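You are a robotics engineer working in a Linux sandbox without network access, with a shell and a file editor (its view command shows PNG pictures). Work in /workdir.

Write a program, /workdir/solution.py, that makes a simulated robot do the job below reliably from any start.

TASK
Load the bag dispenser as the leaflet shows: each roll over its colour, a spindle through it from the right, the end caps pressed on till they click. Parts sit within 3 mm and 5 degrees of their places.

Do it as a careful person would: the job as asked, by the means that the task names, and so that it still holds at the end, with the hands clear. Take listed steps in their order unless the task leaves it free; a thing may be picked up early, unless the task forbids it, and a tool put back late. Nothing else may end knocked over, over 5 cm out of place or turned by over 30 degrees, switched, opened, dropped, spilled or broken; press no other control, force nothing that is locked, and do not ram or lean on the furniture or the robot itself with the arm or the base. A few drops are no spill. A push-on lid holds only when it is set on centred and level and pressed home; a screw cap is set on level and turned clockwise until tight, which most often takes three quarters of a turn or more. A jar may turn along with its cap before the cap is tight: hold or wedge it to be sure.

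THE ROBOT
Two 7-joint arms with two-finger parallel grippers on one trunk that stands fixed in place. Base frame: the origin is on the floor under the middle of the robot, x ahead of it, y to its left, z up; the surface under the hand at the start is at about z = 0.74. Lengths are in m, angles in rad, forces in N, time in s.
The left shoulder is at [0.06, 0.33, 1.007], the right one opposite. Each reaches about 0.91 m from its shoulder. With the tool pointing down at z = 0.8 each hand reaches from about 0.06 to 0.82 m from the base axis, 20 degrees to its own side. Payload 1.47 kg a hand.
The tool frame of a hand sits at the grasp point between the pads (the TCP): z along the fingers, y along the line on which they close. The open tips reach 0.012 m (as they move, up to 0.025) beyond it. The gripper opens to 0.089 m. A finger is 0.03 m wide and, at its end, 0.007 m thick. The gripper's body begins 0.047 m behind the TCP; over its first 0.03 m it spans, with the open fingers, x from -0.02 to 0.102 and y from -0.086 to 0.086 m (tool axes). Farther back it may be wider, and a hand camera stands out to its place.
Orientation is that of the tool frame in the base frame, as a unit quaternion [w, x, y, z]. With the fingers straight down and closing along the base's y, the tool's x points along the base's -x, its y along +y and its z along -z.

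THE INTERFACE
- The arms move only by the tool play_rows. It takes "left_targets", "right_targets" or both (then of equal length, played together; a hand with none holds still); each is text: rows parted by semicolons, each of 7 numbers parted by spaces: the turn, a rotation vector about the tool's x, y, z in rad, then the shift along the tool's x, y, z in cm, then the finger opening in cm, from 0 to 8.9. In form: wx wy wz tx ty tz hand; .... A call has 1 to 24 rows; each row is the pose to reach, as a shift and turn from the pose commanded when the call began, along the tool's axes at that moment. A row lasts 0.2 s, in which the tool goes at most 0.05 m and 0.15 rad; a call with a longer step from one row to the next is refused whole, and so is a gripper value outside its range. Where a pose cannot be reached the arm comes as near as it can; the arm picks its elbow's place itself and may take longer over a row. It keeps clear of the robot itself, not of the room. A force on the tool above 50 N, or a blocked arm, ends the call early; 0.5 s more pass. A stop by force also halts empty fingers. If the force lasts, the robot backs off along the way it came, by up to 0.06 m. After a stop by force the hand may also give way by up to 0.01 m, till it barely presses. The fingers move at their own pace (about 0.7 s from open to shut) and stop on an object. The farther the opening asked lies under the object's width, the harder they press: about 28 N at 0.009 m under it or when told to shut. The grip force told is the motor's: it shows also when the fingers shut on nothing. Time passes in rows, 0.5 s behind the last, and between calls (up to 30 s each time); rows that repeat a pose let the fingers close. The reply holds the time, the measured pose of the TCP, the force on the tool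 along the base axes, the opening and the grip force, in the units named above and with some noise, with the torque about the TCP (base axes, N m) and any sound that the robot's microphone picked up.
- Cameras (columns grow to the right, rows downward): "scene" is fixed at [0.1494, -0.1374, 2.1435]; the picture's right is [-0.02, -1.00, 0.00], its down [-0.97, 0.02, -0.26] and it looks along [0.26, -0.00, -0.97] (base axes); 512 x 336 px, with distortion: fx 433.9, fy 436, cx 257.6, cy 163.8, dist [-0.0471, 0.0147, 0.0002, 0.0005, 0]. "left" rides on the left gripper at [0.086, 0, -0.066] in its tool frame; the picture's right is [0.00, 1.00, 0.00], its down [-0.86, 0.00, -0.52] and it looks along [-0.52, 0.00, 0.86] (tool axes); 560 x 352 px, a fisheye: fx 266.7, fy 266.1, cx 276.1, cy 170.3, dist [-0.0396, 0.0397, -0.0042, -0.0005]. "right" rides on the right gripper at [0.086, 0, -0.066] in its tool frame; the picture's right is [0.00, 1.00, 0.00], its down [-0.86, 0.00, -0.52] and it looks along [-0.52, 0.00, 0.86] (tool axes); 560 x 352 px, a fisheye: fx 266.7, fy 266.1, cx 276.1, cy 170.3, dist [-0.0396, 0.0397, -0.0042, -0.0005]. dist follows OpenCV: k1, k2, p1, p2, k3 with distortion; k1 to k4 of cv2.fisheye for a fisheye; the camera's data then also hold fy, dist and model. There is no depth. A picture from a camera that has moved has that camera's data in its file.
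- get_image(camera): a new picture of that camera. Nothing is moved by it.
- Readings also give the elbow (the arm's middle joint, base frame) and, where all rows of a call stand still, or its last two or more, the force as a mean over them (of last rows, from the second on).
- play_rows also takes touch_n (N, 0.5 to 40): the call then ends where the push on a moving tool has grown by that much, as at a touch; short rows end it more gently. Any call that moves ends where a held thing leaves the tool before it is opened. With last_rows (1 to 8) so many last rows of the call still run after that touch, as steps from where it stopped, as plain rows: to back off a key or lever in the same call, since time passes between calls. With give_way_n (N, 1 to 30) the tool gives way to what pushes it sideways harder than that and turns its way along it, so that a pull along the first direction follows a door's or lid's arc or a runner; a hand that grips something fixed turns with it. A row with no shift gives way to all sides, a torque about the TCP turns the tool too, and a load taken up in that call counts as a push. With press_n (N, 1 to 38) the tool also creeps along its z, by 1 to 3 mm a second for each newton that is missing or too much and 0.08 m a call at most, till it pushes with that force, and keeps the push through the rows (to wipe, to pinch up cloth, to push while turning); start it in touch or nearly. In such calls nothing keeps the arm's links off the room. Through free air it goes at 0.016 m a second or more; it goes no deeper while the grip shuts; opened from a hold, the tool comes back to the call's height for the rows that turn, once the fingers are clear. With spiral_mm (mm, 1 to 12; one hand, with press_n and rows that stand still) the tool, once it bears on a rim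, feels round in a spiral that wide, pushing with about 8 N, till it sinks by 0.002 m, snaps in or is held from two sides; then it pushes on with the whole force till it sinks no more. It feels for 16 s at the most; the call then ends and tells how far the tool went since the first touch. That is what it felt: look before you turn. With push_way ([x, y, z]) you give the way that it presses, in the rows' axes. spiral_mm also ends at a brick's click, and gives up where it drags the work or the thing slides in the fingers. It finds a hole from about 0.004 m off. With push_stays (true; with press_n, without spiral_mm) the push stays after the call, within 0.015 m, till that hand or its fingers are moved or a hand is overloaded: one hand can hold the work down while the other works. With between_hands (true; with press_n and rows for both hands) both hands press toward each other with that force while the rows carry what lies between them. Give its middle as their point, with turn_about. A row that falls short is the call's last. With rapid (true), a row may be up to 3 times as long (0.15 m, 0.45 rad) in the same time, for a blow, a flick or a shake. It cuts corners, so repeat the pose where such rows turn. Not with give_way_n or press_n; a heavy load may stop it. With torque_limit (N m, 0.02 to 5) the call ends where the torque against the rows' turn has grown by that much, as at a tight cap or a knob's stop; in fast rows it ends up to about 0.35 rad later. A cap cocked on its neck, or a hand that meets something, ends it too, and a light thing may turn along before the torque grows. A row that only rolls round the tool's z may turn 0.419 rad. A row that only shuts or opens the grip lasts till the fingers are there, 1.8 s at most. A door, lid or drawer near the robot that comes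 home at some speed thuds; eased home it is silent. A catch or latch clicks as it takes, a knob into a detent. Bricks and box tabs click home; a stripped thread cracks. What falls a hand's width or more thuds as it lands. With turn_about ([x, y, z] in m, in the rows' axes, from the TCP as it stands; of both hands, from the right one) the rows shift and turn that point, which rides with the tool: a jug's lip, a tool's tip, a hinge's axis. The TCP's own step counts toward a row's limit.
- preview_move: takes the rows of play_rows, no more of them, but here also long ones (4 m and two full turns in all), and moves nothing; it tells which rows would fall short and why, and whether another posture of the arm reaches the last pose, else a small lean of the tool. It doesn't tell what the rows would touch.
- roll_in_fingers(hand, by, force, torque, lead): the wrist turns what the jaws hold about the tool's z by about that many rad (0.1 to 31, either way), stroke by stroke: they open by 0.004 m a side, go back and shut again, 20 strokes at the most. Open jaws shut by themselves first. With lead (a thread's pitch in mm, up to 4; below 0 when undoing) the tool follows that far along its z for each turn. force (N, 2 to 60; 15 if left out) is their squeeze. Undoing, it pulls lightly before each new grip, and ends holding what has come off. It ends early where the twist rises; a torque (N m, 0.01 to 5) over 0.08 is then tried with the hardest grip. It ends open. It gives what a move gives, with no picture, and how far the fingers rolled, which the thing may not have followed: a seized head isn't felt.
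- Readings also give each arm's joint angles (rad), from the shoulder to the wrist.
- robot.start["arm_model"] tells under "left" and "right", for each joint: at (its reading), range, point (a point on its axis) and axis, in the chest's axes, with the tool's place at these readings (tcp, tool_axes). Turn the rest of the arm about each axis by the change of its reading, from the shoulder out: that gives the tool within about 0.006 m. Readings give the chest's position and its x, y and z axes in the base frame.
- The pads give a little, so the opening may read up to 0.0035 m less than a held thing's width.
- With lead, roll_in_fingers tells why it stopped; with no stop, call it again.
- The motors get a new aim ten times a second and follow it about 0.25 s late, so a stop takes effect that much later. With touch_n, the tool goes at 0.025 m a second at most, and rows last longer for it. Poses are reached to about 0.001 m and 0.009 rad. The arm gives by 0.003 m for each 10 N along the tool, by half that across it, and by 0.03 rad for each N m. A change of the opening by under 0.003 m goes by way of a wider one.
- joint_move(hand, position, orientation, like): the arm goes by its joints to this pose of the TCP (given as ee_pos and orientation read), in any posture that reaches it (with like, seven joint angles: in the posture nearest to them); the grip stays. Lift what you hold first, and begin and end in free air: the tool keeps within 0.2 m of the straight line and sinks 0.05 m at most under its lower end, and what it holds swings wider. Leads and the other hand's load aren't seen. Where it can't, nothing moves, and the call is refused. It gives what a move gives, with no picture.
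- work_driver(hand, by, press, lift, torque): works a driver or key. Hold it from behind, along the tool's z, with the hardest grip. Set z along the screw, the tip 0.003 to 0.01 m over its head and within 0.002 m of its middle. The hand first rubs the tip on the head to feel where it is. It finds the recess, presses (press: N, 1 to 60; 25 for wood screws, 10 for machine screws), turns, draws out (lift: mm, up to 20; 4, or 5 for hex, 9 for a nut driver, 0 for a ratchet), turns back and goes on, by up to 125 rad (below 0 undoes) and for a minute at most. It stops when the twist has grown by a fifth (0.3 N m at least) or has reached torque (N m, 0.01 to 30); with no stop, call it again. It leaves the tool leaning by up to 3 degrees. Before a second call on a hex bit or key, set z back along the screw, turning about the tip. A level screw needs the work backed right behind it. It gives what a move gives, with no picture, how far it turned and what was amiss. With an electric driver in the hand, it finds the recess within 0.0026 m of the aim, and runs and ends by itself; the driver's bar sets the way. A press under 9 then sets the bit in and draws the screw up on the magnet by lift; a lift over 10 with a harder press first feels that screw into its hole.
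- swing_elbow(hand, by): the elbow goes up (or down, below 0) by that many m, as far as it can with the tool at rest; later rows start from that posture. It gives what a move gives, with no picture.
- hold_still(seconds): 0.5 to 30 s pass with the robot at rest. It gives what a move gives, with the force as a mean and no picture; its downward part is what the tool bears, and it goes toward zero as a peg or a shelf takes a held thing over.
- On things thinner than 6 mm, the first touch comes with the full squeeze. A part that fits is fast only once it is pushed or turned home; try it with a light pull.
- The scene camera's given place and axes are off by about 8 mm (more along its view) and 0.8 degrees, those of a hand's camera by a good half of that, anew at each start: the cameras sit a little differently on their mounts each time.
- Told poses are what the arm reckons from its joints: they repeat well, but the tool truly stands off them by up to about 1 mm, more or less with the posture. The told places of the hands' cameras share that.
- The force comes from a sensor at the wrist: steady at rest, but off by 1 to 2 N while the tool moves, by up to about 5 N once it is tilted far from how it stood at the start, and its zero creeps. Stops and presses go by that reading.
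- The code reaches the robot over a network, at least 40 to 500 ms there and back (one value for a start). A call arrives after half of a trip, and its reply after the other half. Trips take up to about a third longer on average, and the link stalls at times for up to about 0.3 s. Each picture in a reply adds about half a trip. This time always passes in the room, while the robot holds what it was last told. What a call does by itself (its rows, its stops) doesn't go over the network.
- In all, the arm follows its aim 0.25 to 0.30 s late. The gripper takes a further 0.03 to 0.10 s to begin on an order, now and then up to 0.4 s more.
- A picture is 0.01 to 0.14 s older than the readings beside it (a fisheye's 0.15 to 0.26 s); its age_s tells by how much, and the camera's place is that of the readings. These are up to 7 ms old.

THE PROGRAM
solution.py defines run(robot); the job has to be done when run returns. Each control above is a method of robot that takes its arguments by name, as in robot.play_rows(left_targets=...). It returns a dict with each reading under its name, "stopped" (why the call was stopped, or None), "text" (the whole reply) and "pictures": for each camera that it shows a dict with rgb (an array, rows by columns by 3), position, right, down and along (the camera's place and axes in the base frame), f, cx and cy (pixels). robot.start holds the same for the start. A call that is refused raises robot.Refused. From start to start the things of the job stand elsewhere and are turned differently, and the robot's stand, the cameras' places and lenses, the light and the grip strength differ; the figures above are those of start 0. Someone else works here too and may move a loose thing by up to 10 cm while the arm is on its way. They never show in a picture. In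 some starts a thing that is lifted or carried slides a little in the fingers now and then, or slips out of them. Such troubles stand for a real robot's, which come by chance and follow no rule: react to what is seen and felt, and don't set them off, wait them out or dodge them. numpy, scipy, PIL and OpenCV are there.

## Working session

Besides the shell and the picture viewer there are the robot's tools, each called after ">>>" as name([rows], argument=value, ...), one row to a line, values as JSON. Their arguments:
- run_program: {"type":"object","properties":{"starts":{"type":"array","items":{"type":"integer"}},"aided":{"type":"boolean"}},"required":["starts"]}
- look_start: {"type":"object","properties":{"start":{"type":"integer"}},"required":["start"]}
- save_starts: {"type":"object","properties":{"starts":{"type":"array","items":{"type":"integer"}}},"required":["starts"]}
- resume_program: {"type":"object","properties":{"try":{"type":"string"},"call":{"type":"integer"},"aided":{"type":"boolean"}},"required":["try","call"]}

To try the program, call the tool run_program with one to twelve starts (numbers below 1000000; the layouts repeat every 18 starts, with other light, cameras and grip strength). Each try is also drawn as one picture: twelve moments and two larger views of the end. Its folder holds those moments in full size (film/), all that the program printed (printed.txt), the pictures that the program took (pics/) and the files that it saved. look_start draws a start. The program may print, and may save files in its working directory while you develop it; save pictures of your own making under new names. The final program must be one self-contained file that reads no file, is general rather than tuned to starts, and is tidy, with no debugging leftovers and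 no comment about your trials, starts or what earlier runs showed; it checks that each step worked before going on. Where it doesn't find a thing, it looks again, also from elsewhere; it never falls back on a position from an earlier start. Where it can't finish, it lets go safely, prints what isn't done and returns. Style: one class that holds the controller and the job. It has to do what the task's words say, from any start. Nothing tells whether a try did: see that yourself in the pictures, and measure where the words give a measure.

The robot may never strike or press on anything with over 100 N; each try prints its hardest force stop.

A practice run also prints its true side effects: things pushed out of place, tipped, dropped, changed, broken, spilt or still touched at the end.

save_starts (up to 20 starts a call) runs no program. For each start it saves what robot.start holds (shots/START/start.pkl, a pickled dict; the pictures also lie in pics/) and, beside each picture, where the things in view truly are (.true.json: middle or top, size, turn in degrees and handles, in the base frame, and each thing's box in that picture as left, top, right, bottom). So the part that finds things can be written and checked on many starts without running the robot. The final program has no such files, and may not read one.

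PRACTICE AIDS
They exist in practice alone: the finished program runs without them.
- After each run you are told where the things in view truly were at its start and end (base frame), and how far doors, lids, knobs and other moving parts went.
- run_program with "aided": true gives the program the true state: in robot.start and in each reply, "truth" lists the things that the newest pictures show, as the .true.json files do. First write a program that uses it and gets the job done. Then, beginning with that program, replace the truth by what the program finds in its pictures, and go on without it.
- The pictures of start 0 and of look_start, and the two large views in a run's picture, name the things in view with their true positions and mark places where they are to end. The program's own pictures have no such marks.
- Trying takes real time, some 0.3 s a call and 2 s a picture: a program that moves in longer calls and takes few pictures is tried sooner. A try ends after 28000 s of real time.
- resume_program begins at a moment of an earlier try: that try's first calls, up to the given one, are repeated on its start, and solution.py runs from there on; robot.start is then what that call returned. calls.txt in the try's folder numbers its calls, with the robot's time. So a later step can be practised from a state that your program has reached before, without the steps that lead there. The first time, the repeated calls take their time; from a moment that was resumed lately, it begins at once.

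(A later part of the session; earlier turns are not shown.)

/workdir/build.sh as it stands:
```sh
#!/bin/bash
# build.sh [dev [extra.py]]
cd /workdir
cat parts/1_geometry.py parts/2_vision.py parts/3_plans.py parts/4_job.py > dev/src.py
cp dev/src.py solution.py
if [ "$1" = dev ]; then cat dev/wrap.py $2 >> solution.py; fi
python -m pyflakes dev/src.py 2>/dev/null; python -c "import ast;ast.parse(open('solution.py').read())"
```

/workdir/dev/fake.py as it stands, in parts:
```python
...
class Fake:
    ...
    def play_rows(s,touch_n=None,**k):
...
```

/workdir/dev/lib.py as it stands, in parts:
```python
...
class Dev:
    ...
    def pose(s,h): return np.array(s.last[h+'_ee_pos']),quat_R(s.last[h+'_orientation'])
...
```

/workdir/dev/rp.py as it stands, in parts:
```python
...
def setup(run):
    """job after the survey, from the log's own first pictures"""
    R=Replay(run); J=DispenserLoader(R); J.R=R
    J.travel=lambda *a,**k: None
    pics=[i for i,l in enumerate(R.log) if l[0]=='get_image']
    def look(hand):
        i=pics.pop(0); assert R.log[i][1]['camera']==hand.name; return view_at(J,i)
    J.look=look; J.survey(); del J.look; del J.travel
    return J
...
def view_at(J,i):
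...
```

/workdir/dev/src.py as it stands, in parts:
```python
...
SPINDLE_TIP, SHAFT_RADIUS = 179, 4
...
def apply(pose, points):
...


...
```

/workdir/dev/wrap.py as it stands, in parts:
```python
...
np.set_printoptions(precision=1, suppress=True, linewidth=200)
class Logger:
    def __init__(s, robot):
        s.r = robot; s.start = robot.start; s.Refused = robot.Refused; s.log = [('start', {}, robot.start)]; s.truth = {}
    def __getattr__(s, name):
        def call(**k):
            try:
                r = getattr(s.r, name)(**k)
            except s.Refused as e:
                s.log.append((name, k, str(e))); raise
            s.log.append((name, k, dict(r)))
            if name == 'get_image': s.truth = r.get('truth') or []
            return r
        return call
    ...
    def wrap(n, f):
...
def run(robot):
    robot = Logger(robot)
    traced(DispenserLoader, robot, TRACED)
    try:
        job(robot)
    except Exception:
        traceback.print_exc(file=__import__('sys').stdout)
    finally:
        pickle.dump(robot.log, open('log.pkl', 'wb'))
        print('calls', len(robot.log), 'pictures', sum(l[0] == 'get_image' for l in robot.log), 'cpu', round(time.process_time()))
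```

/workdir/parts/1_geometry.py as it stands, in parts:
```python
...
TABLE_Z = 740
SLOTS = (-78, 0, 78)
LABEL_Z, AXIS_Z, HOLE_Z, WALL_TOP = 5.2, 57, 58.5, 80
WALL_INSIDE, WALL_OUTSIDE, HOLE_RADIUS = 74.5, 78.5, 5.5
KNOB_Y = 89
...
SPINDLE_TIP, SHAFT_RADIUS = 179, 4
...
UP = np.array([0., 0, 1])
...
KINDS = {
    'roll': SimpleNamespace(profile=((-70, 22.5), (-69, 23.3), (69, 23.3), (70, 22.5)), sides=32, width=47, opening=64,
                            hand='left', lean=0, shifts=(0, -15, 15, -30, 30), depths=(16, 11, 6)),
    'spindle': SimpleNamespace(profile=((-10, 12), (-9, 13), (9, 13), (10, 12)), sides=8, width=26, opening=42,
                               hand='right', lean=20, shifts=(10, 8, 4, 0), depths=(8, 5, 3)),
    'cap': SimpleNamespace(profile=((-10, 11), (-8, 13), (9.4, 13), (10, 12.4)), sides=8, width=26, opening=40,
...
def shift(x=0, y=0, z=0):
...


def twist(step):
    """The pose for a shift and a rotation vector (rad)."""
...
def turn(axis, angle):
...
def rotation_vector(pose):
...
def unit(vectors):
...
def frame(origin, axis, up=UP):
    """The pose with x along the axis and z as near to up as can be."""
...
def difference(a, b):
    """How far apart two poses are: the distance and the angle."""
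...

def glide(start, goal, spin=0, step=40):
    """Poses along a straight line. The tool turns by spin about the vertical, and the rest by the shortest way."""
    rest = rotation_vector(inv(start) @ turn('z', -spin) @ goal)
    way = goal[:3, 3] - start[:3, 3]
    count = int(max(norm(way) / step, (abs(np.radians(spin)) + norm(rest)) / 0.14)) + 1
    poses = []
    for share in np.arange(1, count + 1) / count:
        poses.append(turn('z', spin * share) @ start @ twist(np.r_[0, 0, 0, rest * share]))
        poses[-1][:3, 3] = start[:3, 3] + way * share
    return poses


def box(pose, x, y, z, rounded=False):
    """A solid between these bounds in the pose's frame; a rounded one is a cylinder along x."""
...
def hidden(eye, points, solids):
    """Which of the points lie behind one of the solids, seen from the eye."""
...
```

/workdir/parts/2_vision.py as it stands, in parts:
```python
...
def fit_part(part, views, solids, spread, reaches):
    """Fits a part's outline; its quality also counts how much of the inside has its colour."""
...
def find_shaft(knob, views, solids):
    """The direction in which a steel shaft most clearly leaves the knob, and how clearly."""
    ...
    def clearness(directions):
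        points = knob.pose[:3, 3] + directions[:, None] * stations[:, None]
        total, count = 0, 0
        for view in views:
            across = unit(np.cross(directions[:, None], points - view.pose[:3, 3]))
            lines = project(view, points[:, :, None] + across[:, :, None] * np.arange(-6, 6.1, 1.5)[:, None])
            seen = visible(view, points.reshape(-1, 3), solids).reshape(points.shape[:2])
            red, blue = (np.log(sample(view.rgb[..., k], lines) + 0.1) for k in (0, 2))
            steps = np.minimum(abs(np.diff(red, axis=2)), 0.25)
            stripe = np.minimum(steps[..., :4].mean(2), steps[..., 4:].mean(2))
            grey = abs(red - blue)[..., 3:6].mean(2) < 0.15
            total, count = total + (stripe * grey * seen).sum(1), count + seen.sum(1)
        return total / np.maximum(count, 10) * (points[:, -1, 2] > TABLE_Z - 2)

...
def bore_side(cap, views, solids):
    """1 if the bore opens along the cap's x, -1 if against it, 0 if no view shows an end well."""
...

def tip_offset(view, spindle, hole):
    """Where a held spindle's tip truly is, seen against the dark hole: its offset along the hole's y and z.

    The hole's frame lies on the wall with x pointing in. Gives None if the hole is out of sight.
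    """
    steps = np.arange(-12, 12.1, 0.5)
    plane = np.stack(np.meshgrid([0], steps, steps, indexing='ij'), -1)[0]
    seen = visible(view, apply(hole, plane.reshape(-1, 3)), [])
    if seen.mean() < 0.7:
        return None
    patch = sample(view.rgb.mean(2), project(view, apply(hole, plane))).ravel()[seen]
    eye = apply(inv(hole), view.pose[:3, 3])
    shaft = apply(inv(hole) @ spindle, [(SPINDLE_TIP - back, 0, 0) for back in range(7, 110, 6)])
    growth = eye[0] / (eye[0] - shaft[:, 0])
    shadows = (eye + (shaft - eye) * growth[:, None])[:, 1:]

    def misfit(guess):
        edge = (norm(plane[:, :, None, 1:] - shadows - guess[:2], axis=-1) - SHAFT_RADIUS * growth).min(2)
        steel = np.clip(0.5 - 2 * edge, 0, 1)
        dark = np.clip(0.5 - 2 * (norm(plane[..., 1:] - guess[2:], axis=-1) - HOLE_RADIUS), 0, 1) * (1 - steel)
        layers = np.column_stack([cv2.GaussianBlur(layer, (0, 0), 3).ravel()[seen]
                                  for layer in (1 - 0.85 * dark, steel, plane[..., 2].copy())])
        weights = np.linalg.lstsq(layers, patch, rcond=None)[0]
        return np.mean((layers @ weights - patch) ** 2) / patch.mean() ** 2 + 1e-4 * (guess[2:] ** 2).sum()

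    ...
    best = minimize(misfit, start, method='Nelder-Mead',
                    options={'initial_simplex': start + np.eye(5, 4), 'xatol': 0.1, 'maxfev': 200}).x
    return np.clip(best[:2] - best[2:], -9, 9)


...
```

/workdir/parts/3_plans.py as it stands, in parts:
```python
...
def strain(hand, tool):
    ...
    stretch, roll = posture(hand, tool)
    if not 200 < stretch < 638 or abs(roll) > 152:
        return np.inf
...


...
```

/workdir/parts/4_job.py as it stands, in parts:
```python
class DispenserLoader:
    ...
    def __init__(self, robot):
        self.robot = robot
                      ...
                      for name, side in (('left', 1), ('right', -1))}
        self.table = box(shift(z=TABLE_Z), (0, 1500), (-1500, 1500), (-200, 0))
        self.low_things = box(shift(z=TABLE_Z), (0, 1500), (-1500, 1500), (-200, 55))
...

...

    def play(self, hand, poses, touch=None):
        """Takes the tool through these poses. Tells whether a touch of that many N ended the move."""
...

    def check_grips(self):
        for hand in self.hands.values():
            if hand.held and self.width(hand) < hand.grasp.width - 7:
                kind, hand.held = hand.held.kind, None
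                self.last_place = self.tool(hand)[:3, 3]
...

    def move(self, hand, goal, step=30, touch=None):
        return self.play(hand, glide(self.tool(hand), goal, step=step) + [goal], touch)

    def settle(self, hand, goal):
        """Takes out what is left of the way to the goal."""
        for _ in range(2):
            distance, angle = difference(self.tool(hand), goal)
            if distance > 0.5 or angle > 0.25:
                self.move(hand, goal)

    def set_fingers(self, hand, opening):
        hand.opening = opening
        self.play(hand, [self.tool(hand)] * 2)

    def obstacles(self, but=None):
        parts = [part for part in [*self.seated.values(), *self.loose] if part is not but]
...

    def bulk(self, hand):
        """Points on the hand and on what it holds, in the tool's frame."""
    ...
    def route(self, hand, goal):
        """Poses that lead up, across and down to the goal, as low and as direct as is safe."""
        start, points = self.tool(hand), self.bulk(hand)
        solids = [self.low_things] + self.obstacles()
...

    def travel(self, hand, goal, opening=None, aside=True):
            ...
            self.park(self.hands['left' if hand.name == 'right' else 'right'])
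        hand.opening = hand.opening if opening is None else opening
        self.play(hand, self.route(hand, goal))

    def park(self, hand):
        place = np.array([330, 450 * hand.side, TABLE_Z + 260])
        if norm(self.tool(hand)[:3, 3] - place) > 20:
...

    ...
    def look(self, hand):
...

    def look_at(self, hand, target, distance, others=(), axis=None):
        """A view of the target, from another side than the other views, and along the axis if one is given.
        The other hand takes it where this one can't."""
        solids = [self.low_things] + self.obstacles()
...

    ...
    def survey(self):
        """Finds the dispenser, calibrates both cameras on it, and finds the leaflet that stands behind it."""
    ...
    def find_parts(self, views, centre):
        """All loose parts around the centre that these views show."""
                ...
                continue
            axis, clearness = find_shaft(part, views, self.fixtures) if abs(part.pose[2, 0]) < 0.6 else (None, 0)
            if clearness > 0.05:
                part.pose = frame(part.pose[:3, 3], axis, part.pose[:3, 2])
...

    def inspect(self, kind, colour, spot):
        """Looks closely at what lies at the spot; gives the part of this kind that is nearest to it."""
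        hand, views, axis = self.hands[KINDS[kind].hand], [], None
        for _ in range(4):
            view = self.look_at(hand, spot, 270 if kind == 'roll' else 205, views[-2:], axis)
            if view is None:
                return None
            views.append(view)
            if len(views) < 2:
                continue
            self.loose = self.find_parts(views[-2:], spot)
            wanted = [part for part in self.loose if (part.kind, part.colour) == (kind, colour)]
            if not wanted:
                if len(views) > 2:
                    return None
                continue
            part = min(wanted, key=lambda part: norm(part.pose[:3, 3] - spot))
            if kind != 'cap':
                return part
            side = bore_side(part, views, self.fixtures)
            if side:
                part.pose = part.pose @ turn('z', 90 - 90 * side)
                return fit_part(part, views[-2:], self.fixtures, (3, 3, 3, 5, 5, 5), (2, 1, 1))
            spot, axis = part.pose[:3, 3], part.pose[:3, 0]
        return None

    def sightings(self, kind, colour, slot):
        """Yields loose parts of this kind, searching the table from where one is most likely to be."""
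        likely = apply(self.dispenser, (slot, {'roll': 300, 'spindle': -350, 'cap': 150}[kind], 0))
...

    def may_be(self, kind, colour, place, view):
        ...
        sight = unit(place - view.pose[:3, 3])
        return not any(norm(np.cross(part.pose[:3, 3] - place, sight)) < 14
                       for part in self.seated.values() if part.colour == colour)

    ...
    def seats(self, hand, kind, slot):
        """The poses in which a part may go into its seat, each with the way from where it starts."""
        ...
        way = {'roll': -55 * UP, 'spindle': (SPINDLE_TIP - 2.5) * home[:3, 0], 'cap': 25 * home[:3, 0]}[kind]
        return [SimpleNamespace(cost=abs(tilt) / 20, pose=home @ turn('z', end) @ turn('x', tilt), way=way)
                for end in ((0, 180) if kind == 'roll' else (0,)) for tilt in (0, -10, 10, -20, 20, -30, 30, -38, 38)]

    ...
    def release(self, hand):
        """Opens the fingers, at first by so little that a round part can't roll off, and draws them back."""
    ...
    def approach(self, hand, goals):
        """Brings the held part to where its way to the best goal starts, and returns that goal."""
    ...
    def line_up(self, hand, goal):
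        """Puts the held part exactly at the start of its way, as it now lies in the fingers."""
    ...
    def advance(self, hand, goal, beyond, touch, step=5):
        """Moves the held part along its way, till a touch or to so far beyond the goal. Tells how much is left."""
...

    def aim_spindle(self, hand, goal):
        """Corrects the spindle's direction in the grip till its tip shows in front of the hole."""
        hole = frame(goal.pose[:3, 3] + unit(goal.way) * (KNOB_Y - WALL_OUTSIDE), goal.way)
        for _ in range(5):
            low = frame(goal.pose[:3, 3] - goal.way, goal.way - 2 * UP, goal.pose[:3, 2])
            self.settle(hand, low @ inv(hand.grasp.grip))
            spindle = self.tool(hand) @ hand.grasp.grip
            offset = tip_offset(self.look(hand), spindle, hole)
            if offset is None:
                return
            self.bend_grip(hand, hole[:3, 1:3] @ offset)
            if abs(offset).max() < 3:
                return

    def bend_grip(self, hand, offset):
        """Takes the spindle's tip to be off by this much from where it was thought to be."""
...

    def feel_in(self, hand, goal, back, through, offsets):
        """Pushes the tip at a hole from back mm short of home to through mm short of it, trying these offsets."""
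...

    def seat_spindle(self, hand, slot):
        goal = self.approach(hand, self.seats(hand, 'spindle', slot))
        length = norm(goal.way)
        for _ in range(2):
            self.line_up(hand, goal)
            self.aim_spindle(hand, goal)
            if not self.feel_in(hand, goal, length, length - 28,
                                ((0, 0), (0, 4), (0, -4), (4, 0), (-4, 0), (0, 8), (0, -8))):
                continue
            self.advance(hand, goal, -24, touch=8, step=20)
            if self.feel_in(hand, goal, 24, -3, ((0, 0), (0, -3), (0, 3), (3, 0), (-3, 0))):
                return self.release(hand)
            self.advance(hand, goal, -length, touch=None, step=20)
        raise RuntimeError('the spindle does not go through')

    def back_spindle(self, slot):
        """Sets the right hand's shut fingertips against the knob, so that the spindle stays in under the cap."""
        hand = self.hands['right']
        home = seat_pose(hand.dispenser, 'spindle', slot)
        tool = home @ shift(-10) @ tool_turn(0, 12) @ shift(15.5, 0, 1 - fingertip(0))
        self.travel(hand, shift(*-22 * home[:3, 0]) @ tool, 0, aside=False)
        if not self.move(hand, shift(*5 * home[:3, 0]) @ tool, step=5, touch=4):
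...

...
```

```bash
cd /workdir; cat > dev/ed.py <<'E'
def sub(path, old, new):
    s=open(path).read(); assert s.count(old)==1,(path,old[:60],s.count(old)); open(path,'w').write(s.replace(old,new))
def between(path,a,b,new):
    s=open(path).read(); assert s.count(a)==1,(a,s.count(a)); i=s.index(a); j=s.index(b,i); open(path,'w').write(s[:i]+new+s[j:])
G='/workdir/parts/1_geometry.py'; V='/workdir/parts/2_vision.py'; P='/workdir/parts/3_plans.py'; Jb='/workdir/parts/4_job.py'; W='/workdir/dev/wrap.py'
E
cd dev; python - <<'E'
from ed import *
sub(G,'LABEL_Z, AXIS_Z, HOLE_Z, WALL_TOP = 5.2, 57, 58.5, 80','LABEL_Z, AXIS_Z, HOLE_Z, WALL_TOP = 4.3, 57, 58.2, 80')
sub(G,'74.5, 78.5, 5.5','74.5, 78.5, 5.1')
sub(V,'''def tip_offset(view, spindle, hole):
    """Where a held spindle's tip truly is, seen against the dark hole: its offset along the hole's y and z.

    The hole's frame lies on the wall with x pointing in. Gives None if the hole is out of sight.
''','''def tip_and_hole(view, spindle, hole):
    """How far a held spindle's tip and the dark hole behind it are off the places where they were thought to be.

    The hole's frame lies on the wall with x pointing in. Gives None if the hole is out of sight.
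''')
sub(V,'for back in range(7, 110, 6)])','for back in range(2, 110, 6)])')
sub(V,'- SHAFT_RADIUS * growth).min(2)','- (SHAFT_RADIUS + 0.3) * growth).min(2)')
sub(V,'''    return np.clip(best[:2] - best[2:], -9, 9)''','''    return hole[:3, 1:3] @ np.clip(best[:2], -10, 10), hole[:3, 1:3] @ np.clip(best[2:], -3.5, 3.5)''')
sub(V,'''        return total / np.maximum(count, 10) * (points[:, -1, 2] > TABLE_Z - 2)''',
'''        possible = (points[:, -1, 2] > TABLE_Z - 2) & ~hidden(knob.pose[:3, 3], points[:, -1], solids)
        return total / np.maximum(count, 8 * len(views)) * possible * (1 - directions[:, 2] ** 2)''')
sub(P,'''    if not 200 < stretch < 638 or abs(roll) > 152:''','''    if not 200 < stretch < 638 or abs(roll) > 152 or tool[1, 3] * hand.side < -290:''')
sub(Jb,'''        self.table = box(''','''        for hand in self.hands.values():
            hand.aim = self.tool(hand)
        self.table = box(''')
between(Jb,'    def play(self','    def check_grips','''    def force(self, hand):
        return np.array(self.reading[f'{hand.name}_ft_force'])

    def play(self, hand, poses, touch=None):
        """Takes the tool through these poses. Tells whether a touch of that many N ended the move."""
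        for first in range(0, len(poses), 24):
            part = poses[first:first + 24]
            steps = [inv(hand.aim) @ pose for pose in part]
            rows = ';'.join(' '.join(f'{value:.5f}' for value in (*rotation_vector(step), *step[:3, 3] / 10,
                                                                   hand.opening / 10)) for step in steps)
            self.reading = self.robot.play_rows(**{f'{hand.name}_targets': rows}, **{'touch_n': touch} if touch else {})
            self.heard += str(self.reading.get('heard') or '')
            stopped, tool = self.reading['stopped'], self.tool(hand)
            distance, angle = difference(tool, part[-1])
            arrived = not stopped and distance < 6 and angle < 2
            # Rows count from the commanded pose, which isn't told: it is reckoned, and drawn towards the readings.
            hand.aim = mix(part[-1], tool, 0.3 if arrived else 1)
            self.check_grips()
            if stopped and touch and 'changed by' in stopped:
                return True
            if not arrived:
                raise RuntimeError(f'the {hand.name} hand did not get there: {stopped or "out of reach"}')
        return False

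''')
between(Jb,'    def move(self','    def obstacles','''    def move(self, hand, goal, step=30, touch=None):
        return self.play(hand, glide(hand.aim, goal, step=step) + [goal], touch)

    def settle(self, hand, goal):
        """Takes out what is left of the way to the goal."""
        for allowed in (0.5, 1):
            distance, angle = difference(self.tool(hand), goal)
            if distance > allowed or angle > allowed / 2.5:
                self.move(hand, goal)

    def set_fingers(self, hand, opening):
        hand.opening = opening
        self.play(hand, [hand.aim] * 2)

''')
sub(Jb,'start, points = self.tool(hand), self.bulk(hand)','start, points = hand.aim, self.bulk(hand)')
sub(Jb,'''        hand.opening = hand.opening if opening is None else opening
''','''        hand.opening = hand.opening if opening is None else opening
        if abs(self.reading[f'{hand.name}_joint angles'][2]) > 1:
            self.reading = self.robot.swing_elbow(hand=hand.name, by=0.2)
''')
sub(Jb,'place = np.array([330, 450 * hand.side, TABLE_Z + 260])','place = np.array([380, 510 * hand.side, TABLE_Z + 260])')
sub(G,'def glide(start','''def mix(a, b, share):
    """The pose that share of the way from a to b."""
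    step = inv(a) @ b
    return a @ twist(np.r_[step[:3, 3], rotation_vector(step)] * share)


def glide(start''')
sub(Jb,'''    def look_at(self, hand, target, distance, others=(), axis=None):
        """A view of the target, from another side than the other views, and along the axis if one is given.
''','''    def look_at(self, hand, target, distance, others=(), axis=None):
        """A view of the target, from another side than the other views, and along the axis if one is given.
''')
between(Jb,'    def inspect(self','    def sightings','''    def inspect(self, kind, colour, spot):
        """Looks closely at what lies at the spot; gives the part of this kind that is nearest to it."""
        hand, views, axis = self.hands[KINDS[kind].hand], [], None
        for _ in range(4):
            view = self.look_at(hand, spot, 270 if kind == 'roll' else 205, views[-2:], axis)
            if view is None:
                return None
            views.append(view)
            if len(views) < 2:
                continue
            self.loose = self.find_parts(views[-3:], spot)
            wanted = [part for part in self.loose if (part.kind, part.colour) == (kind, colour)]
            if not wanted:
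                if len(views) > 2:
                    return None
                continue
            part = min(wanted, key=lambda part: norm(part.pose[:3, 3] - spot))
            spot, axis = part.pose[:3, 3], part.pose[:3, 0]
            if kind == 'spindle' and len(views) < 3:
                axis = unit(np.cross(axis, UP))
            elif kind != 'cap':
                return part
            elif side := bore_side(part, views, self.fixtures):
                part.pose = part.pose @ turn('z', 90 - 90 * side)
                return fit_part(part, views[-3:], self.fixtures, (3, 3, 3, 5, 5, 5), (2, 1, 1))
        return None

''')
sub(Jb,'sight)) < 14','sight)) < 24')
sub(Jb,'''            axis, clearness = find_shaft(part, views, self.fixtures) if abs(part.pose[2, 0]) < 0.6 else (None, 0)
''','''            may_be_knob = abs(part.pose[2, 0]) < 0.6 and any(('spindle', slot) not in self.seated for slot in SLOTS)
            axis, clearness = find_shaft(part, views, self.fixtures) if may_be_knob else (None, 0)
''')
sub(Jb,'SimpleNamespace(cost=abs(tilt) / 20, pose=home','SimpleNamespace(cost=abs(tilt) / (5 if kind == \'roll\' else 20),\n                                pose=home')
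between(Jb,'    def aim_spindle','    def bend_grip','''    def aim_spindle(self, hand, goal):
        """Looks where the hole and the spindle's tip are, and corrects the goal and the grip by that."""
        for _ in range(5):
            hole = frame(goal.pose[:3, 3] + unit(goal.way) * (KNOB_Y - WALL_OUTSIDE), goal.way)
            low = frame(goal.pose[:3, 3] - goal.way, goal.way - 3 * UP, goal.pose[:3, 2])
            self.settle(hand, low @ inv(hand.grasp.grip))
            offsets = tip_and_hole(self.look(hand), self.tool(hand) @ hand.grasp.grip, hole)
            if offsets is None:
                return
            self.bend_grip(hand, offsets[0])
            if norm(offsets[0] - offsets[1]) < 3.5:
                goal.pose = shift(*offsets[1]) @ goal.pose
                return

''')
between(Jb,'    def seat_spindle','    def back_spindle','''    def seat_spindle(self, hand, slot):
        goal = self.approach(hand, self.seats(hand, 'spindle', slot))
        length, direction = norm(goal.way), unit(goal.way)
        for _ in range(4):
            self.line_up(hand, goal)
            self.aim_spindle(hand, goal)
            free = self.force(hand)
            if not self.feel_in(hand, goal, length, length - 28, ((0, 0), (0, -4), (0, 4), (4, 0), (-4, 0))):
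                continue
            self.advance(hand, goal, -24, touch=8, step=20)
            push = np.cross(direction, np.cross(self.force(hand) - free, direction))
            offsets = ((0, 0), (0, -3), (0, 3), (3, 0), (-3, 0)) if norm(push) < 1.5 else ((0, 0),)
            if self.feel_in(hand, goal, 24, -3, offsets):
                return self.release(hand)
            self.advance(hand, goal, -length, touch=None, step=20)
            # A shaft that bears on the first hole's rim shows that the knob is off the line of the holes.
            knob = hand.grasp.grip[:3, 3] - 1.5 * (norm(push) >= 1.5) * unit(push) @ self.tool(hand)[:3, :3]
            hand.grasp.grip[:3, 3] = knob
        raise RuntimeError('the spindle does not go through')

''')
E
```

```text
(no output)
```

```bash
cd /workdir/dev; python - <<'E'
from ed import *
between(Jb,'    def bend_grip','    def feel_in','''    def bend_grip(self, hand, tip_offset, knob_offset=0):
        """Takes the held spindle's ends to be off by this much from where they were thought to be."""
        spindle = self.tool(hand) @ hand.grasp.grip
        axis = spindle[:3, 0] * SPINDLE_TIP + tip_offset - knob_offset
        hand.grasp.grip = inv(self.tool(hand)) @ frame(spindle[:3, 3] + knob_offset, axis, spindle[:3, 2])

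''')
between(Jb,'    def seat_spindle','    def back_spindle','''    def seat_spindle(self, hand, slot):
        goal = self.approach(hand, self.seats(hand, 'spindle', slot))
        length, direction, knob_offset = norm(goal.way), unit(goal.way), np.zeros(3)
        for _ in range(4):
            self.line_up(hand, goal)
            self.aim_spindle(hand, goal)
            self.bend_grip(hand, 0, knob_offset)
            free = self.force(hand)
            if not self.feel_in(hand, goal, length, length - 28, ((0, 0), (0, -4), (0, 4), (4, 0), (-4, 0))):
                continue
            self.advance(hand, goal, -24, touch=8, step=20)
            # A shaft that bears on the first hole's rim shows that the knob is off the line of the holes.
            push = np.cross(direction, np.cross(self.force(hand) - free, direction))
            bears = norm(push) > 1.5
            if self.feel_in(hand, goal, 24, -3, ((0, 0),) if bears else ((0, 0), (0, -3), (0, 3), (3, 0), (-3, 0))):
                return self.release(hand)
            self.advance(hand, goal, -length, touch=None, step=20)
            knob_offset -= 1.5 * bears * unit(push)
        raise RuntimeError('the spindle does not go through')

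''')
s=open('rp.py').read()
s=s.replace("J.look=look; J.survey()","J.look=look; J.survey()")
E
cd ..; ./build.sh dev; cd dev; cat > t13.py <<'E'
from rp import *
J=setup('008'); L=J.R.log; D=J.hands['right'].dispenser
for i,g,ax in ((151,(-8.4,-.3,21.8),(-168.2,0,61.2)),(182,(-8.4,-.3,21.8),(-169.1,-3.7,58.4)),(220,(-10.4,0,22),(-168.2,0,61.2)),(223,(-10.4,0,22),(-171.3,0,52)),(250,(-9.9,0,22.6),(-168.2,0,61.2)),(253,(-9.9,0,22.6),(-171,1,53)),(256,(-9.9,0,22.6),(-172.3,2,48.5)),(286,(-9.9,0,22.6),(-172.3,-.8,48.5)),(289,(-9.9,0,22.6),(-173,0,45)),(343,(-9.8,0,21.9),(-171.3,0,52))):
    v=view_at(J,i); slot=min(SLOTS,key=lambda s:abs(559+s-v.tool[0,3]))
    hole=frame(apply(D,(slot,-WALL_OUTSIDE,HOLE_Z)),D[:3,1]); sp=v.tool@frame(g,np.array(ax),(0,0,-1))
    a,b=tip_and_hole(v,sp,hole); tip=apply(sp,(179,0,0))-hole[:3,3]
    t=[t for t in v.truth if t['name']=='spindle' and t['centre'][2]>.78 and t['centre'][1]<-.2][0]
    print(i,'hole',b,'tip rel hole',tip+a-b,'true z',round(t['centre'][2]*1000+94.5*np.sin(np.radians(90-t['tilt']))-798.2,1))
E
python t13.py
```

```text
151 hole [ 1.58 -0.    1.71] tip rel hole [ 0.98 -8.57 -1.8 ] true z -2.2
182 hole [ 1.41 -0.    1.55] tip rel hole [-1.16 -8.36 -2.81] true z -3.8
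220 hole [-0.12  0.    0.57] tip rel hole [ 0.12 -8.21  6.51] true z 5.1
223 hole [ 1.66 -0.    1.65] tip rel hole [-2.45 -8.43 -2.94] true z -3.8
250 hole [ 0.06 -0.    0.09] tip rel hole [ 0.08 -7.55  8.83] true z 9.4
253 hole [ 0.9  -0.    1.56] tip rel hole [-0.55 -8.3  -0.73] true z -0.6
256 hole [ 1.42 -0.    1.67] tip rel hole [-0.33 -7.64 -4.09] true z -4.2
286 hole [ 1.49 -0.    1.8 ] tip rel hole [ 0.87 -8.2  -1.68] true z -3.2
289 hole [ 1.42 -0.    1.71] tip rel hole [ 0.22 -8.21 -5.77] true z -5.8
343 hole [ 1.51 -0.    1.64] tip rel hole [-1.98 -7.93 -3.4 ] true z -3.2
```

>>> run_program(starts=[19,20], aided=true)

```text
start 19: the program ran to its end; ended at 632 s after 314 calls; force stops 0; side effects: none; picture: runs/009_start19/film.png
truly, at the start (base frame, m): green bag roll middle [0.563, 0.254, 0.769], turned 13.0 degrees; spindle middle [0.432, -0.356, 0.761], turned 12.0 degrees; black bag roll middle [0.411, 0.218, 0.769], turned 13.0 degrees; spindle middle [0.491, -0.343, 0.761], turned 12.0 degrees; blue bag roll middle [0.487, 0.236, 0.769], turned 13.0 degrees; spindle middle [0.548, -0.331, 0.761], turned -168.0 degrees; end cap middle [0.392, 0.008, 0.753], turned 70.0 degrees; end cap middle [0.601, 0.04, 0.753], turned 90.0 degrees; end cap middle [0.539, 0.093, 0.753], turned 111.0 degrees; roll board middle [0.487, 0.236, 0.744], turned -77.0 degrees; spindle rest middle [0.489, -0.336, 0.752], turned -78.0 degrees
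truly, at the end (base frame, m): green bag roll middle [0.483, -0.074, 0.797], turned 0.0 degrees; spindle middle [0.638, -0.08, 0.797], turned 0.0 degrees; black bag roll middle [0.56, -0.075, 0.797], turned 0.0 degrees; spindle middle [0.482, -0.081, 0.797], turned 0.0 degrees; blue bag roll middle [0.637, -0.075, 0.797], turned 0.0 degrees; spindle middle [0.56, -0.08, 0.797], turned 180.0 degrees; end cap middle [0.638, 0.014, 0.797], turned 0.0 degrees; end cap middle [0.56, 0.014, 0.797], turned 0.0 degrees; end cap middle [0.482, 0.014, 0.797], turned 180.0 degrees; hair comb middle [0.525, -0.56, 0.754], turned 2.0 degrees; squeegee strip middle [0.525, -0.515, 0.747], turned -2.0 degrees; yellow cloth middle [0.372, 0.686, 0.757], its own corners [[0.291, 0.713, 0.741], [0.308, 0.633, 0.741], [0.489, 0.638, 0.741], [0.344, 0.76, 0.769]], 28% lying open; spindle rest middle [0.489, -0.336, 0.752], turned -78.0 degrees; pink cloth middle [0.542, 0.688, 0.759], its own corners [[0.475, 0.747, 0.741], [0.534, 0.701, 0.741], [0.563, 0.57, 0.741], [0.501, 0.745, 0.753]], 22% lying open; sole plate middle [0.565, -0.676, 0.747], turned -180.0 degrees; front castor middle [0.652, -0.509, 0.747], turned 3.0 degrees
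[210-211] advance ['right'] 176.86 (0.0s)
  [211-212] measure_held ['right'] grip [-9.8 -0.  22.2] axis [-167.6   -2.1   62.8] | err [1.8 2.  5.4] yaw -82.2 tilt 93 (0.2s)
  [213-218] aim_spindle ['right'] grip [-9.8 -0.  22.2] axis [-164.4    2.2   70.7] | err [-0.2  1.7  1.9] yaw -69.1 tilt 91 (0.5s)
  [219-220] advance ['right'] 148.76 (0.0s)
  [220-221] advance ['right', -24] 22.96 (0.0s)
  [222-223] advance ['right', 3] 0.56 (0.0s)
  [228-228] seat_error ['right', 'spindle', 78] [-1.1 -0.6 -0. ] (0.1s)
  [175-228] load ['spindle', 78] True (5.9s)
  [231-237] inspect ['cap', 'orange'] [538.6  91.5 753.4] axis [ 38.  -92.5   0.3] q 1.00 | err [-0.4 -1.5  0.4] yaw 1.4 tilt 90 (3.3s)
  [237-237] best_grasp ['left', 'cap'] cost 0.7 grip [10.  0. 18.] axis [100.   0.   0.] z [   0.3   -0.2 -100. ] y [-92.5 -38.   -0.2] (0.2s)
  [237-243] take ['left', 'cap']  (0.1s)
  [244-247] back_spindle [-78]  (0.0s)
  [247-248] measure_held ['left'] grip [ 8.4  1.1 20.4] axis [179.    0.   -1.7] | err [-1.2  0.9 -2. ] yaw -88.5 tilt 90 (0.2s)
  [250-251] advance ['left', 5] 1.92 (0.0s)
  [258-258] seat_error ['left', 'cap', -78] [ 0.  -0.2 -0. ] (0.1s)
  [228-258] load ['cap', -78] True (4.5s)
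  [260-266] inspect ['cap', 'orange'] [600.   38.8 753.9] axis [  2.3 -99.9  -2.3] q 0.93 | err [-1.  -1.2  0.9] yaw 1.3 tilt 90 (3.1s)
  [266-266] best_grasp ['left', 'cap'] cost 0.4 grip [10.  0. 18.] axis [98.5  0.  17.4] z [  1.3 -15.1 -98.8] y [-100.    -2.2   -1. ] (0.1s)
  [266-272] take ['left', 'cap']  (0.2s)
  [273-276] back_spindle [0]  (0.0s)
  [276-277] measure_held ['left'] grip [ 9.6  1.  19.3] axis [176.6   0.   28.9] | err [-0.6 -0.8 -0.3] yaw 51.1 tilt 91 (0.2s)
  [278-279] advance ['left', 5] -0.75 (0.0s)
  [286-286] seat_error ['left', 'cap', 0] [-0.6  0.5 -0. ] (0.1s)
  [258-286] load ['cap', 0] True (4.2s)
  [288-294] inspect ['cap', 'orange'] [391.5   6.7 753.3] axis [-32.  -94.7   0.2] q 1.00 | err [-0.5 -1.3  0.3] yaw 1.3 tilt 90 (2.6s)
  [294-294] best_grasp ['left', 'cap'] cost 4.1 grip [10.  0. 23.] axis [100.   0.   0.] z [ 18.6  -6.5 -98. ] y [-92.9  31.3 -19.7] (1.3s)
  [294-300] take ['left', 'cap']  (0.1s)
  [301-304] back_spindle [78]  (0.0s)
  [304-305] measure_held ['left'] grip [ 8.3  1.3 24.1] axis [179.    0.    0.3] | err [-0.6  0.7 -0.8] yaw 89.1 tilt 90 (0.2s)
  [306-307] advance ['left', 5] 0.63 (0.0s)
  [314-314] seat_error ['left', 'cap', 78] [-0.2  0.4  0. ] (0.1s)
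  [286-314] load ['cap', 78] True (4.8s)
calls 315 pictures 88 cpu 52

start 20: the program ran to its end; ended at 534 s after 302 calls; force stops 0; side effects: none; picture: runs/009_start20/film.png
truly, at the start (base frame, m): green bag roll middle [0.673, 0.102, 0.769], turned -8.0 degrees; spindle middle [0.394, -0.406, 0.761], turned -18.0 degrees; black bag roll middle [0.518, 0.124, 0.769], turned -8.0 degrees; spindle middle [0.451, -0.424, 0.761], turned -18.0 degrees; blue bag roll middle [0.596, 0.113, 0.769], turned -8.0 degrees; spindle middle [0.507, -0.442, 0.761], turned 162.0 degrees; end cap middle [0.405, -0.021, 0.753], turned 79.0 degrees; end cap middle [0.503, -0.045, 0.753], turned 56.0 degrees; end cap middle [0.599, -0.004, 0.753], turned 113.0 degrees; roll board middle [0.596, 0.113, 0.744], turned -98.0 degrees; spindle rest middle [0.453, -0.417, 0.752], turned -108.0 degrees; dispenser leaflet middle [0.788, -0.286, 0.873], turned -95.0 degrees
truly, at the end (base frame, m): green bag roll middle [0.482, -0.177, 0.797], turned 0.0 degrees; spindle middle [0.639, -0.18, 0.797], turned 0.0 degrees; black bag roll middle [0.56, -0.176, 0.797], turned 0.0 degrees; spindle middle [0.561, -0.181, 0.797], turned 0.0 degrees; blue bag roll middle [0.639, -0.176, 0.797], turned -179.0 degrees; spindle middle [0.483, -0.181, 0.797], turned -180.0 degrees; end cap middle [0.639, -0.086, 0.797], turned 0.0 degrees; end cap middle [0.483, -0.087, 0.797], turned 174.0 degrees; end cap middle [0.561, -0.086, 0.797], turned 0.0 degrees; yellow cloth middle [0.372, 0.586, 0.757], its own corners [[0.291, 0.613, 0.741], [0.308, 0.533, 0.741], [0.489, 0.538, 0.741], [0.344, 0.66, 0.769]], 28% lying open; spindle rest middle [0.454, -0.417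, 0.752], turned -107.0 degrees; pink cloth middle [0.542, 0.588, 0.759], its own corners [[0.475, 0.647, 0.741], [0.534, 0.601, 0.741], [0.563, 0.47, 0.741], [0.502, 0.645, 0.753]], 22% lying open; squeegee strip middle [0.525, -0.615, 0.747], turned -2.0 degrees; hair comb middle [0.525, -0.66, 0.754], turned 2.0 degrees; front castor middle [0.652, -0.609, 0.747], turned 3.0 degrees; front castor middle [0.65, -0.657, 0.747], turned -5.0 degrees
.3 16.3] axis [-168.2    0.    61.2] | err [ 1.5 -1.4  2.5] yaw -24.0 tilt 91 (0.2s)
  [190-194] aim_spindle ['right'] grip [-8.8 -1.3 16.3] axis [-167.2    1.7   63.9] | err [ 0.8 -0.4  0.7] yaw -33.5 tilt 91 (0.5s)
  [195-196] advance ['right'] 148.56 (0.0s)
  [196-197] advance ['right', -24] 23.26 (0.0s)
  [198-199] advance ['right', 3] 2.16 (0.0s)
  [199-200] advance ['right', -24] 24.06 (0.0s)
  [201-202] advance ['right', 3] 1.96 (0.0s)
  [208-208] seat_error ['right', 'spindle', 78] [-0.5 -1.   0. ] (0.2s)
  [168-208] load ['spindle', 78] True (4.5s)
  [212-218] inspect ['cap', 'orange'] [501.7 -42.9 754.2] axis [-53.5 -84.5   0.2] q 1.00 | err [-1.3  2.1  1.2] yaw 1.7 tilt 90 (4.2s)
  [218-218] best_grasp ['left', 'cap'] cost 0.7 grip [10.  0. 18.] axis [100.   0.   0.] z [  -1.2    0.6 -100. ] y [-84.5  53.5   1.3] (0.2s)
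  [218-224] take ['left', 'cap']  (0.2s)
  [225-229] back_spindle [-78]  (0.0s)
  [229-230] measure_held ['left'] grip [ 7.2  1.6 20.2] axis [179.    0.   -2.7] | err [-1.9  4.3 -1.2] yaw 15.2 tilt 90 (0.2s)
  [231-232] advance ['left', 5] 1.93 (0.0s)
  [240-240] seat_error ['left', 'cap', -78] [-0.9  1.1 -0. ] (0.1s)
  [208-240] load ['cap', -78] True (5.5s)
  [242-248] inspect ['cap', 'orange'] [598.4  -2.8 754.3] axis [ 41.9 -90.8   0.7] q 1.00 | err [-0.6  1.2  1.3] yaw 1.8 tilt 90 (2.8s)
  [248-248] best_grasp ['left', 'cap'] cost 0.8 grip [10.  0. 18.] axis [100.   0.   0.] z [  -1.7   -1.5 -100. ] y [-90.8 -41.9   2.2] (0.2s)
  [248-254] take ['left', 'cap']  (0.1s)
  [255-259] back_spindle [0]  (0.0s)
  [259-260] measure_held ['left'] grip [ 9.4  1.5 19.8] axis [179.   0.   1.] | err [-1.1  3.1 -0.4] yaw 163.1 tilt 90 (0.2s)
  [261-262] advance ['left', 5] 0.75 (0.0s)
  [270-270] seat_error ['left', 'cap', 0] [-0.4  1.2 -0. ] (0.1s)
  [240-270] load ['cap', 0] True (3.9s)
  [272-278] inspect ['cap', 'orange'] [403.4 -20.  754.4] axis [-15.2 -98.8  -0.3] q 1.00 | err [-1.6  1.   1.4] yaw 2.2 tilt 90 (2.7s)
  [278-278] best_grasp ['left', 'cap'] cost 0.5 grip [10.  0. 18.] axis [98.5  0.  17.4] z [ -1.2 -17.1 -98.5] y [-98.8  15.2  -1.5] (0.1s)
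  [278-284] take ['left', 'cap']  (0.1s)
  [285-289] back_spindle [78]  (0.0s)
  [289-290] measure_held ['left'] grip [ 9.1  1.7 19.5] axis [176.6   0.   29.4] | err [-1.5  2.5  0.1] yaw 42.1 tilt 90 (0.2s)
  [292-293] advance ['left', 5] -0.15 (0.0s)
  [302-302] seat_error ['left', 'cap', 78] [1.9 1.9 0. ] (0.1s)
  [270-302] load ['cap', 78] True (3.9s)
calls 303 pictures 81 cpu 48
```

```bash
cd /workdir/dev; python - <<'E'
from ed import *
sub(W,"class Logger:","""_trace = open('trace.txt', 'w'); _print = print
def print(*a, **k):
    k.pop('file', None); _print(*a, **k, file=_trace, flush=True)
    if not str(a[0]).startswith('  ['): _print(*a, **k)
class Logger:""")
sub(W,"traceback.print_exc(file=__import__('sys').stdout)","print(traceback.format_exc())")
sub(W,"            if name == 'get_image': s.truth","            if name == 'swing_elbow': print('  [%d] swing' % len(s.log), k['hand'], np.degrees(r[k['hand'] + '_joint angles']))\n            if name == 'get_image': s.truth")
E
cat > sm.py <<'E'
# sm.py RUN [pattern]: compact summary
import sys,glob,re,os,pickle,numpy as np
for d in sorted(glob.glob(f'/workdir/runs/{sys.argv[1]}*')):
    f=d+'/trace.txt' if os.path.exists(d+'/trace.txt') else d+'/printed.txt'
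    T=open(f).read().splitlines(); print('==',d.split('/')[-1])
    if len(sys.argv)>2:
        for l in T:
            if re.search(sys.argv[2],l): print(l[:190])
        continue
    n=lambda p:sum(bool(re.search(p,l)) for l in T)
    out=[]; cur=[]
    for l in T:
        m=re.match(r"  \[(\d+)-(\d+)\] (\w+) (\[.*?\]) ?(.*) \(",l)
        if not l.startswith('  ['): print('   ',l[:200])
        if m:
            a,b,name,arg,res=m.groups()
            if name=='inspect' and not res.strip(): cur.append('?')
            if name=='aim_spindle': cur.append('A')
            if name=='advance' and 'right' in arg and '-24' not in arg and not (175<float(res)<179): cur.append(str(round(float(res))))
            if name in('centre_roll','set_down'): cur.append(name)
            if name=='seat_error': cur.append('e('+','.join(res.strip('[]').split()[:2])+')')
            if name=='load': out.append(f"{arg[2:5]}@{a}:"+' '.join(cur)+('' if res=='True' else ' FAIL')); cur=[]
    print('   ',' | '.join(out+[' '.join(cur)]),' swings',n('swing'))
E
python sm.py 009; python sm.py 009_start19 "spindle|right"
```

```text
== 009_start19
    Trying again: the roll slipped out of the left hand.
    Trying again: the roll slipped out of the left hand.
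    calls 315 pictures 88 cpu 52
    rol@27:e(0.4,-1.5) | rol@73:e(-0.1,-0.8) | rol@93:e(-1.1,0.6) | spi@113:A 149 0 e(-1.8,-1.) | spi@143:A 148 0 e(-1.4,-0.2) | spi@175:A 167 167 167 167 167 A 149 1 e(-1.1,-0.6) | cap@228:e(0.,-0.2) | cap@258:e(-0.6,0.5) | cap@286:e(-0.2,0.4) |   swings 0
== 009_start20
    calls 303 pictures 81 cpu 48
    rol@30:e(0.2,1.5) | rol@52:e(1.7,0.9) centre_roll e(0.4,-0.2) | rol@85:e(0.3,-0.9) | spi@105:A 148 1 e(-0.7,-1.1) | spi@139:A 149 1 e(-0.1,-1.) | spi@168:A 149 2 2 e(-0.5,-1.) | cap@208:e(-0.9,1.1) | cap@240:e(-0.4,1.2) | cap@270:e(1.9,1.9) |   swings 0
== 009_start19
  [1-14] calibrate ['right'] [559.2 -73.5 739.9] -0.11 mount [-3.2  1.  -1.7] [ 0.1 -0.2 -0.4] (0.2s)
  [116-122] inspect ['spindle', 'orange'] [ 507.4 -423.7  761.2] axis [-19.5  98.1   0.9] q 0.92 | err [-0.1  2.2  0.9] yaw -0.7 tilt 90 (6.3s)
  [122-122] best_grasp ['right', 'spindle'] cost 5.7 grip [-10.   0.  22.] axis [-94.    0.   34.2] z [-22.3  31.3 -92.3] y [-96.7 -19.4  16.8] (0.7s)
  [122-127] take ['right', 'spindle']  (0.1s)
  [128-129] measure_held ['right'] grip [-9.7  0.  22.2] axis [-168.2    0.    61.2] | err [0.6 2.4 1. ] yaw 40.9 tilt 91 (0.2s)
  [131-133] aim_spindle ['right'] grip [-9.7 -0.  22.2] axis [-168.     1.    61.6] | err [-0.6  2.5  0.6] yaw 52.4 tilt 92 (0.2s)
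  [134-135] advance ['right'] 148.67 (0.0s)
  [135-136] advance ['right', -24] 23.27 (0.0s)
  [137-138] advance ['right', 3] -0.33 (0.0s)
  [143-143] seat_error ['right', 'spindle', -78] [-1.8 -1.  -0. ] (0.1s)
  [113-143] load ['spindle', -78] True (8.3s)
  [145-151] inspect ['spindle', 'orange'] [ 565.2 -412.4  761.2] axis [-19.6  98.1   0. ] q 0.84 | err [0.6 1.4 0.2] yaw -0.7 tilt 90 (4.4s)
  [151-151] best_grasp ['right', 'spindle'] cost 4.2 grip [-10.   0.  22.] axis [-94.    0.   34.2] z [  9.7  36.8 -92.5] y [-96.5 -19.3 -17.8] (0.7s)
  [151-157] take ['right', 'spindle']  (0.1s)
  [158-159] measure_held ['right'] grip [-10.1   0.   22.2] axis [-168.2    0.    61.2] | err [ 1.   2.8 -0. ] yaw 7.2 tilt 90 (0.2s)
  [161-165] aim_spindle ['right'] grip [-10.1  -0.   22.2] axis [-168.8    2.1   59.5] | err [-0.4  2.4  1.4] yaw -39.1 tilt 91 (0.5s)
  [166-167] advance ['right'] 148.5 (0.0s)
  [167-168] advance ['right', -24] 24.5 (0.0s)
  [169-170] advance ['right', 3] -0.1 (0.0s)
  [175-175] seat_error ['right', 'spindle', 0] [-1.4 -0.2 -0. ] (0.1s)
  [143-175] load ['spindle', 0] True (6.6s)
  [177-183] inspect ['spindle', 'orange'] [ 448.6 -435.9  761.9] axis [-19.3  98.1   1.7] q 0.91 | err [0.4 3.  2.4] yaw -0.9 tilt 90 (3.1s)
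  [183-183] best_grasp ['right', 'spindle'] cost 3.5 grip [-10.   0.  22.] axis [-94.    0.   34.2] z [-19.1  32.8 -92.5] y [-97.2 -19.3  13.2] (0.6s)
  [183-188] take ['right', 'spindle']  (0.1s)
  [189-190] measure_held ['right'] grip [-9.8  0.  22.2] axis [-168.2    0.    61.2] | err [0.9 1.9 2.3] yaw -44.1 tilt 91 (0.2s)
  [190-194] aim_spindle ['right'] grip [-9.8  0.  22.2] axis [-167.6    1.9   62.8] | err [0.1 1.8 1.5] yaw -33.2 tilt 91 (0.6s)
  [195-196] advance ['right'] 166.96 (0.0s)
  [196-197] advance ['right'] 176.76 (0.0s)
  [199-200] advance ['right'] 167.38 (0.0s)
  [200-201] advance ['right'] 175.88 (0.0s)
  [202-203] advance ['right'] 166.66 (0.0s)
  [203-204] advance ['right'] 176.85 (0.0s)
  [206-207] advance ['right'] 167.17 (0.0s)
  [207-208] advance ['right'] 176.57 (0.0s)
  [209-210] advance ['right'] 167.06 (0.0s)
  [210-211] advance ['right'] 176.86 (0.0s)
  [211-212] measure_held ['right'] grip [-9.8 -0.  22.2] axis [-167.6   -2.1   62.8] | err [1.8 2.  5.4] yaw -82.2 tilt 93 (0.2s)
  [213-218] aim_spindle ['right'] grip [-9.8 -0.  22.2] axis [-164.4    2.2   70.7] | err [-0.2  1.7  1.9] yaw -69.1 tilt 91 (0.5s)
  [219-220] advance ['right'] 148.76 (0.0s)
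  [220-221] advance ['right', -24] 22.96 (0.0s)
  [222-223] advance ['right', 3] 0.56 (0.0s)
  [228-228] seat_error ['right', 'spindle', 78] [-1.1 -0.6 -0. ] (0.1s)
  [175-228] load ['spindle', 78] True (5.9s)
  [244-247] back_spindle [-78]  (0.0s)
  [273-276] back_spindle [0]  (0.0s)
  [301-304] back_spindle [78]  (0.0s)
```

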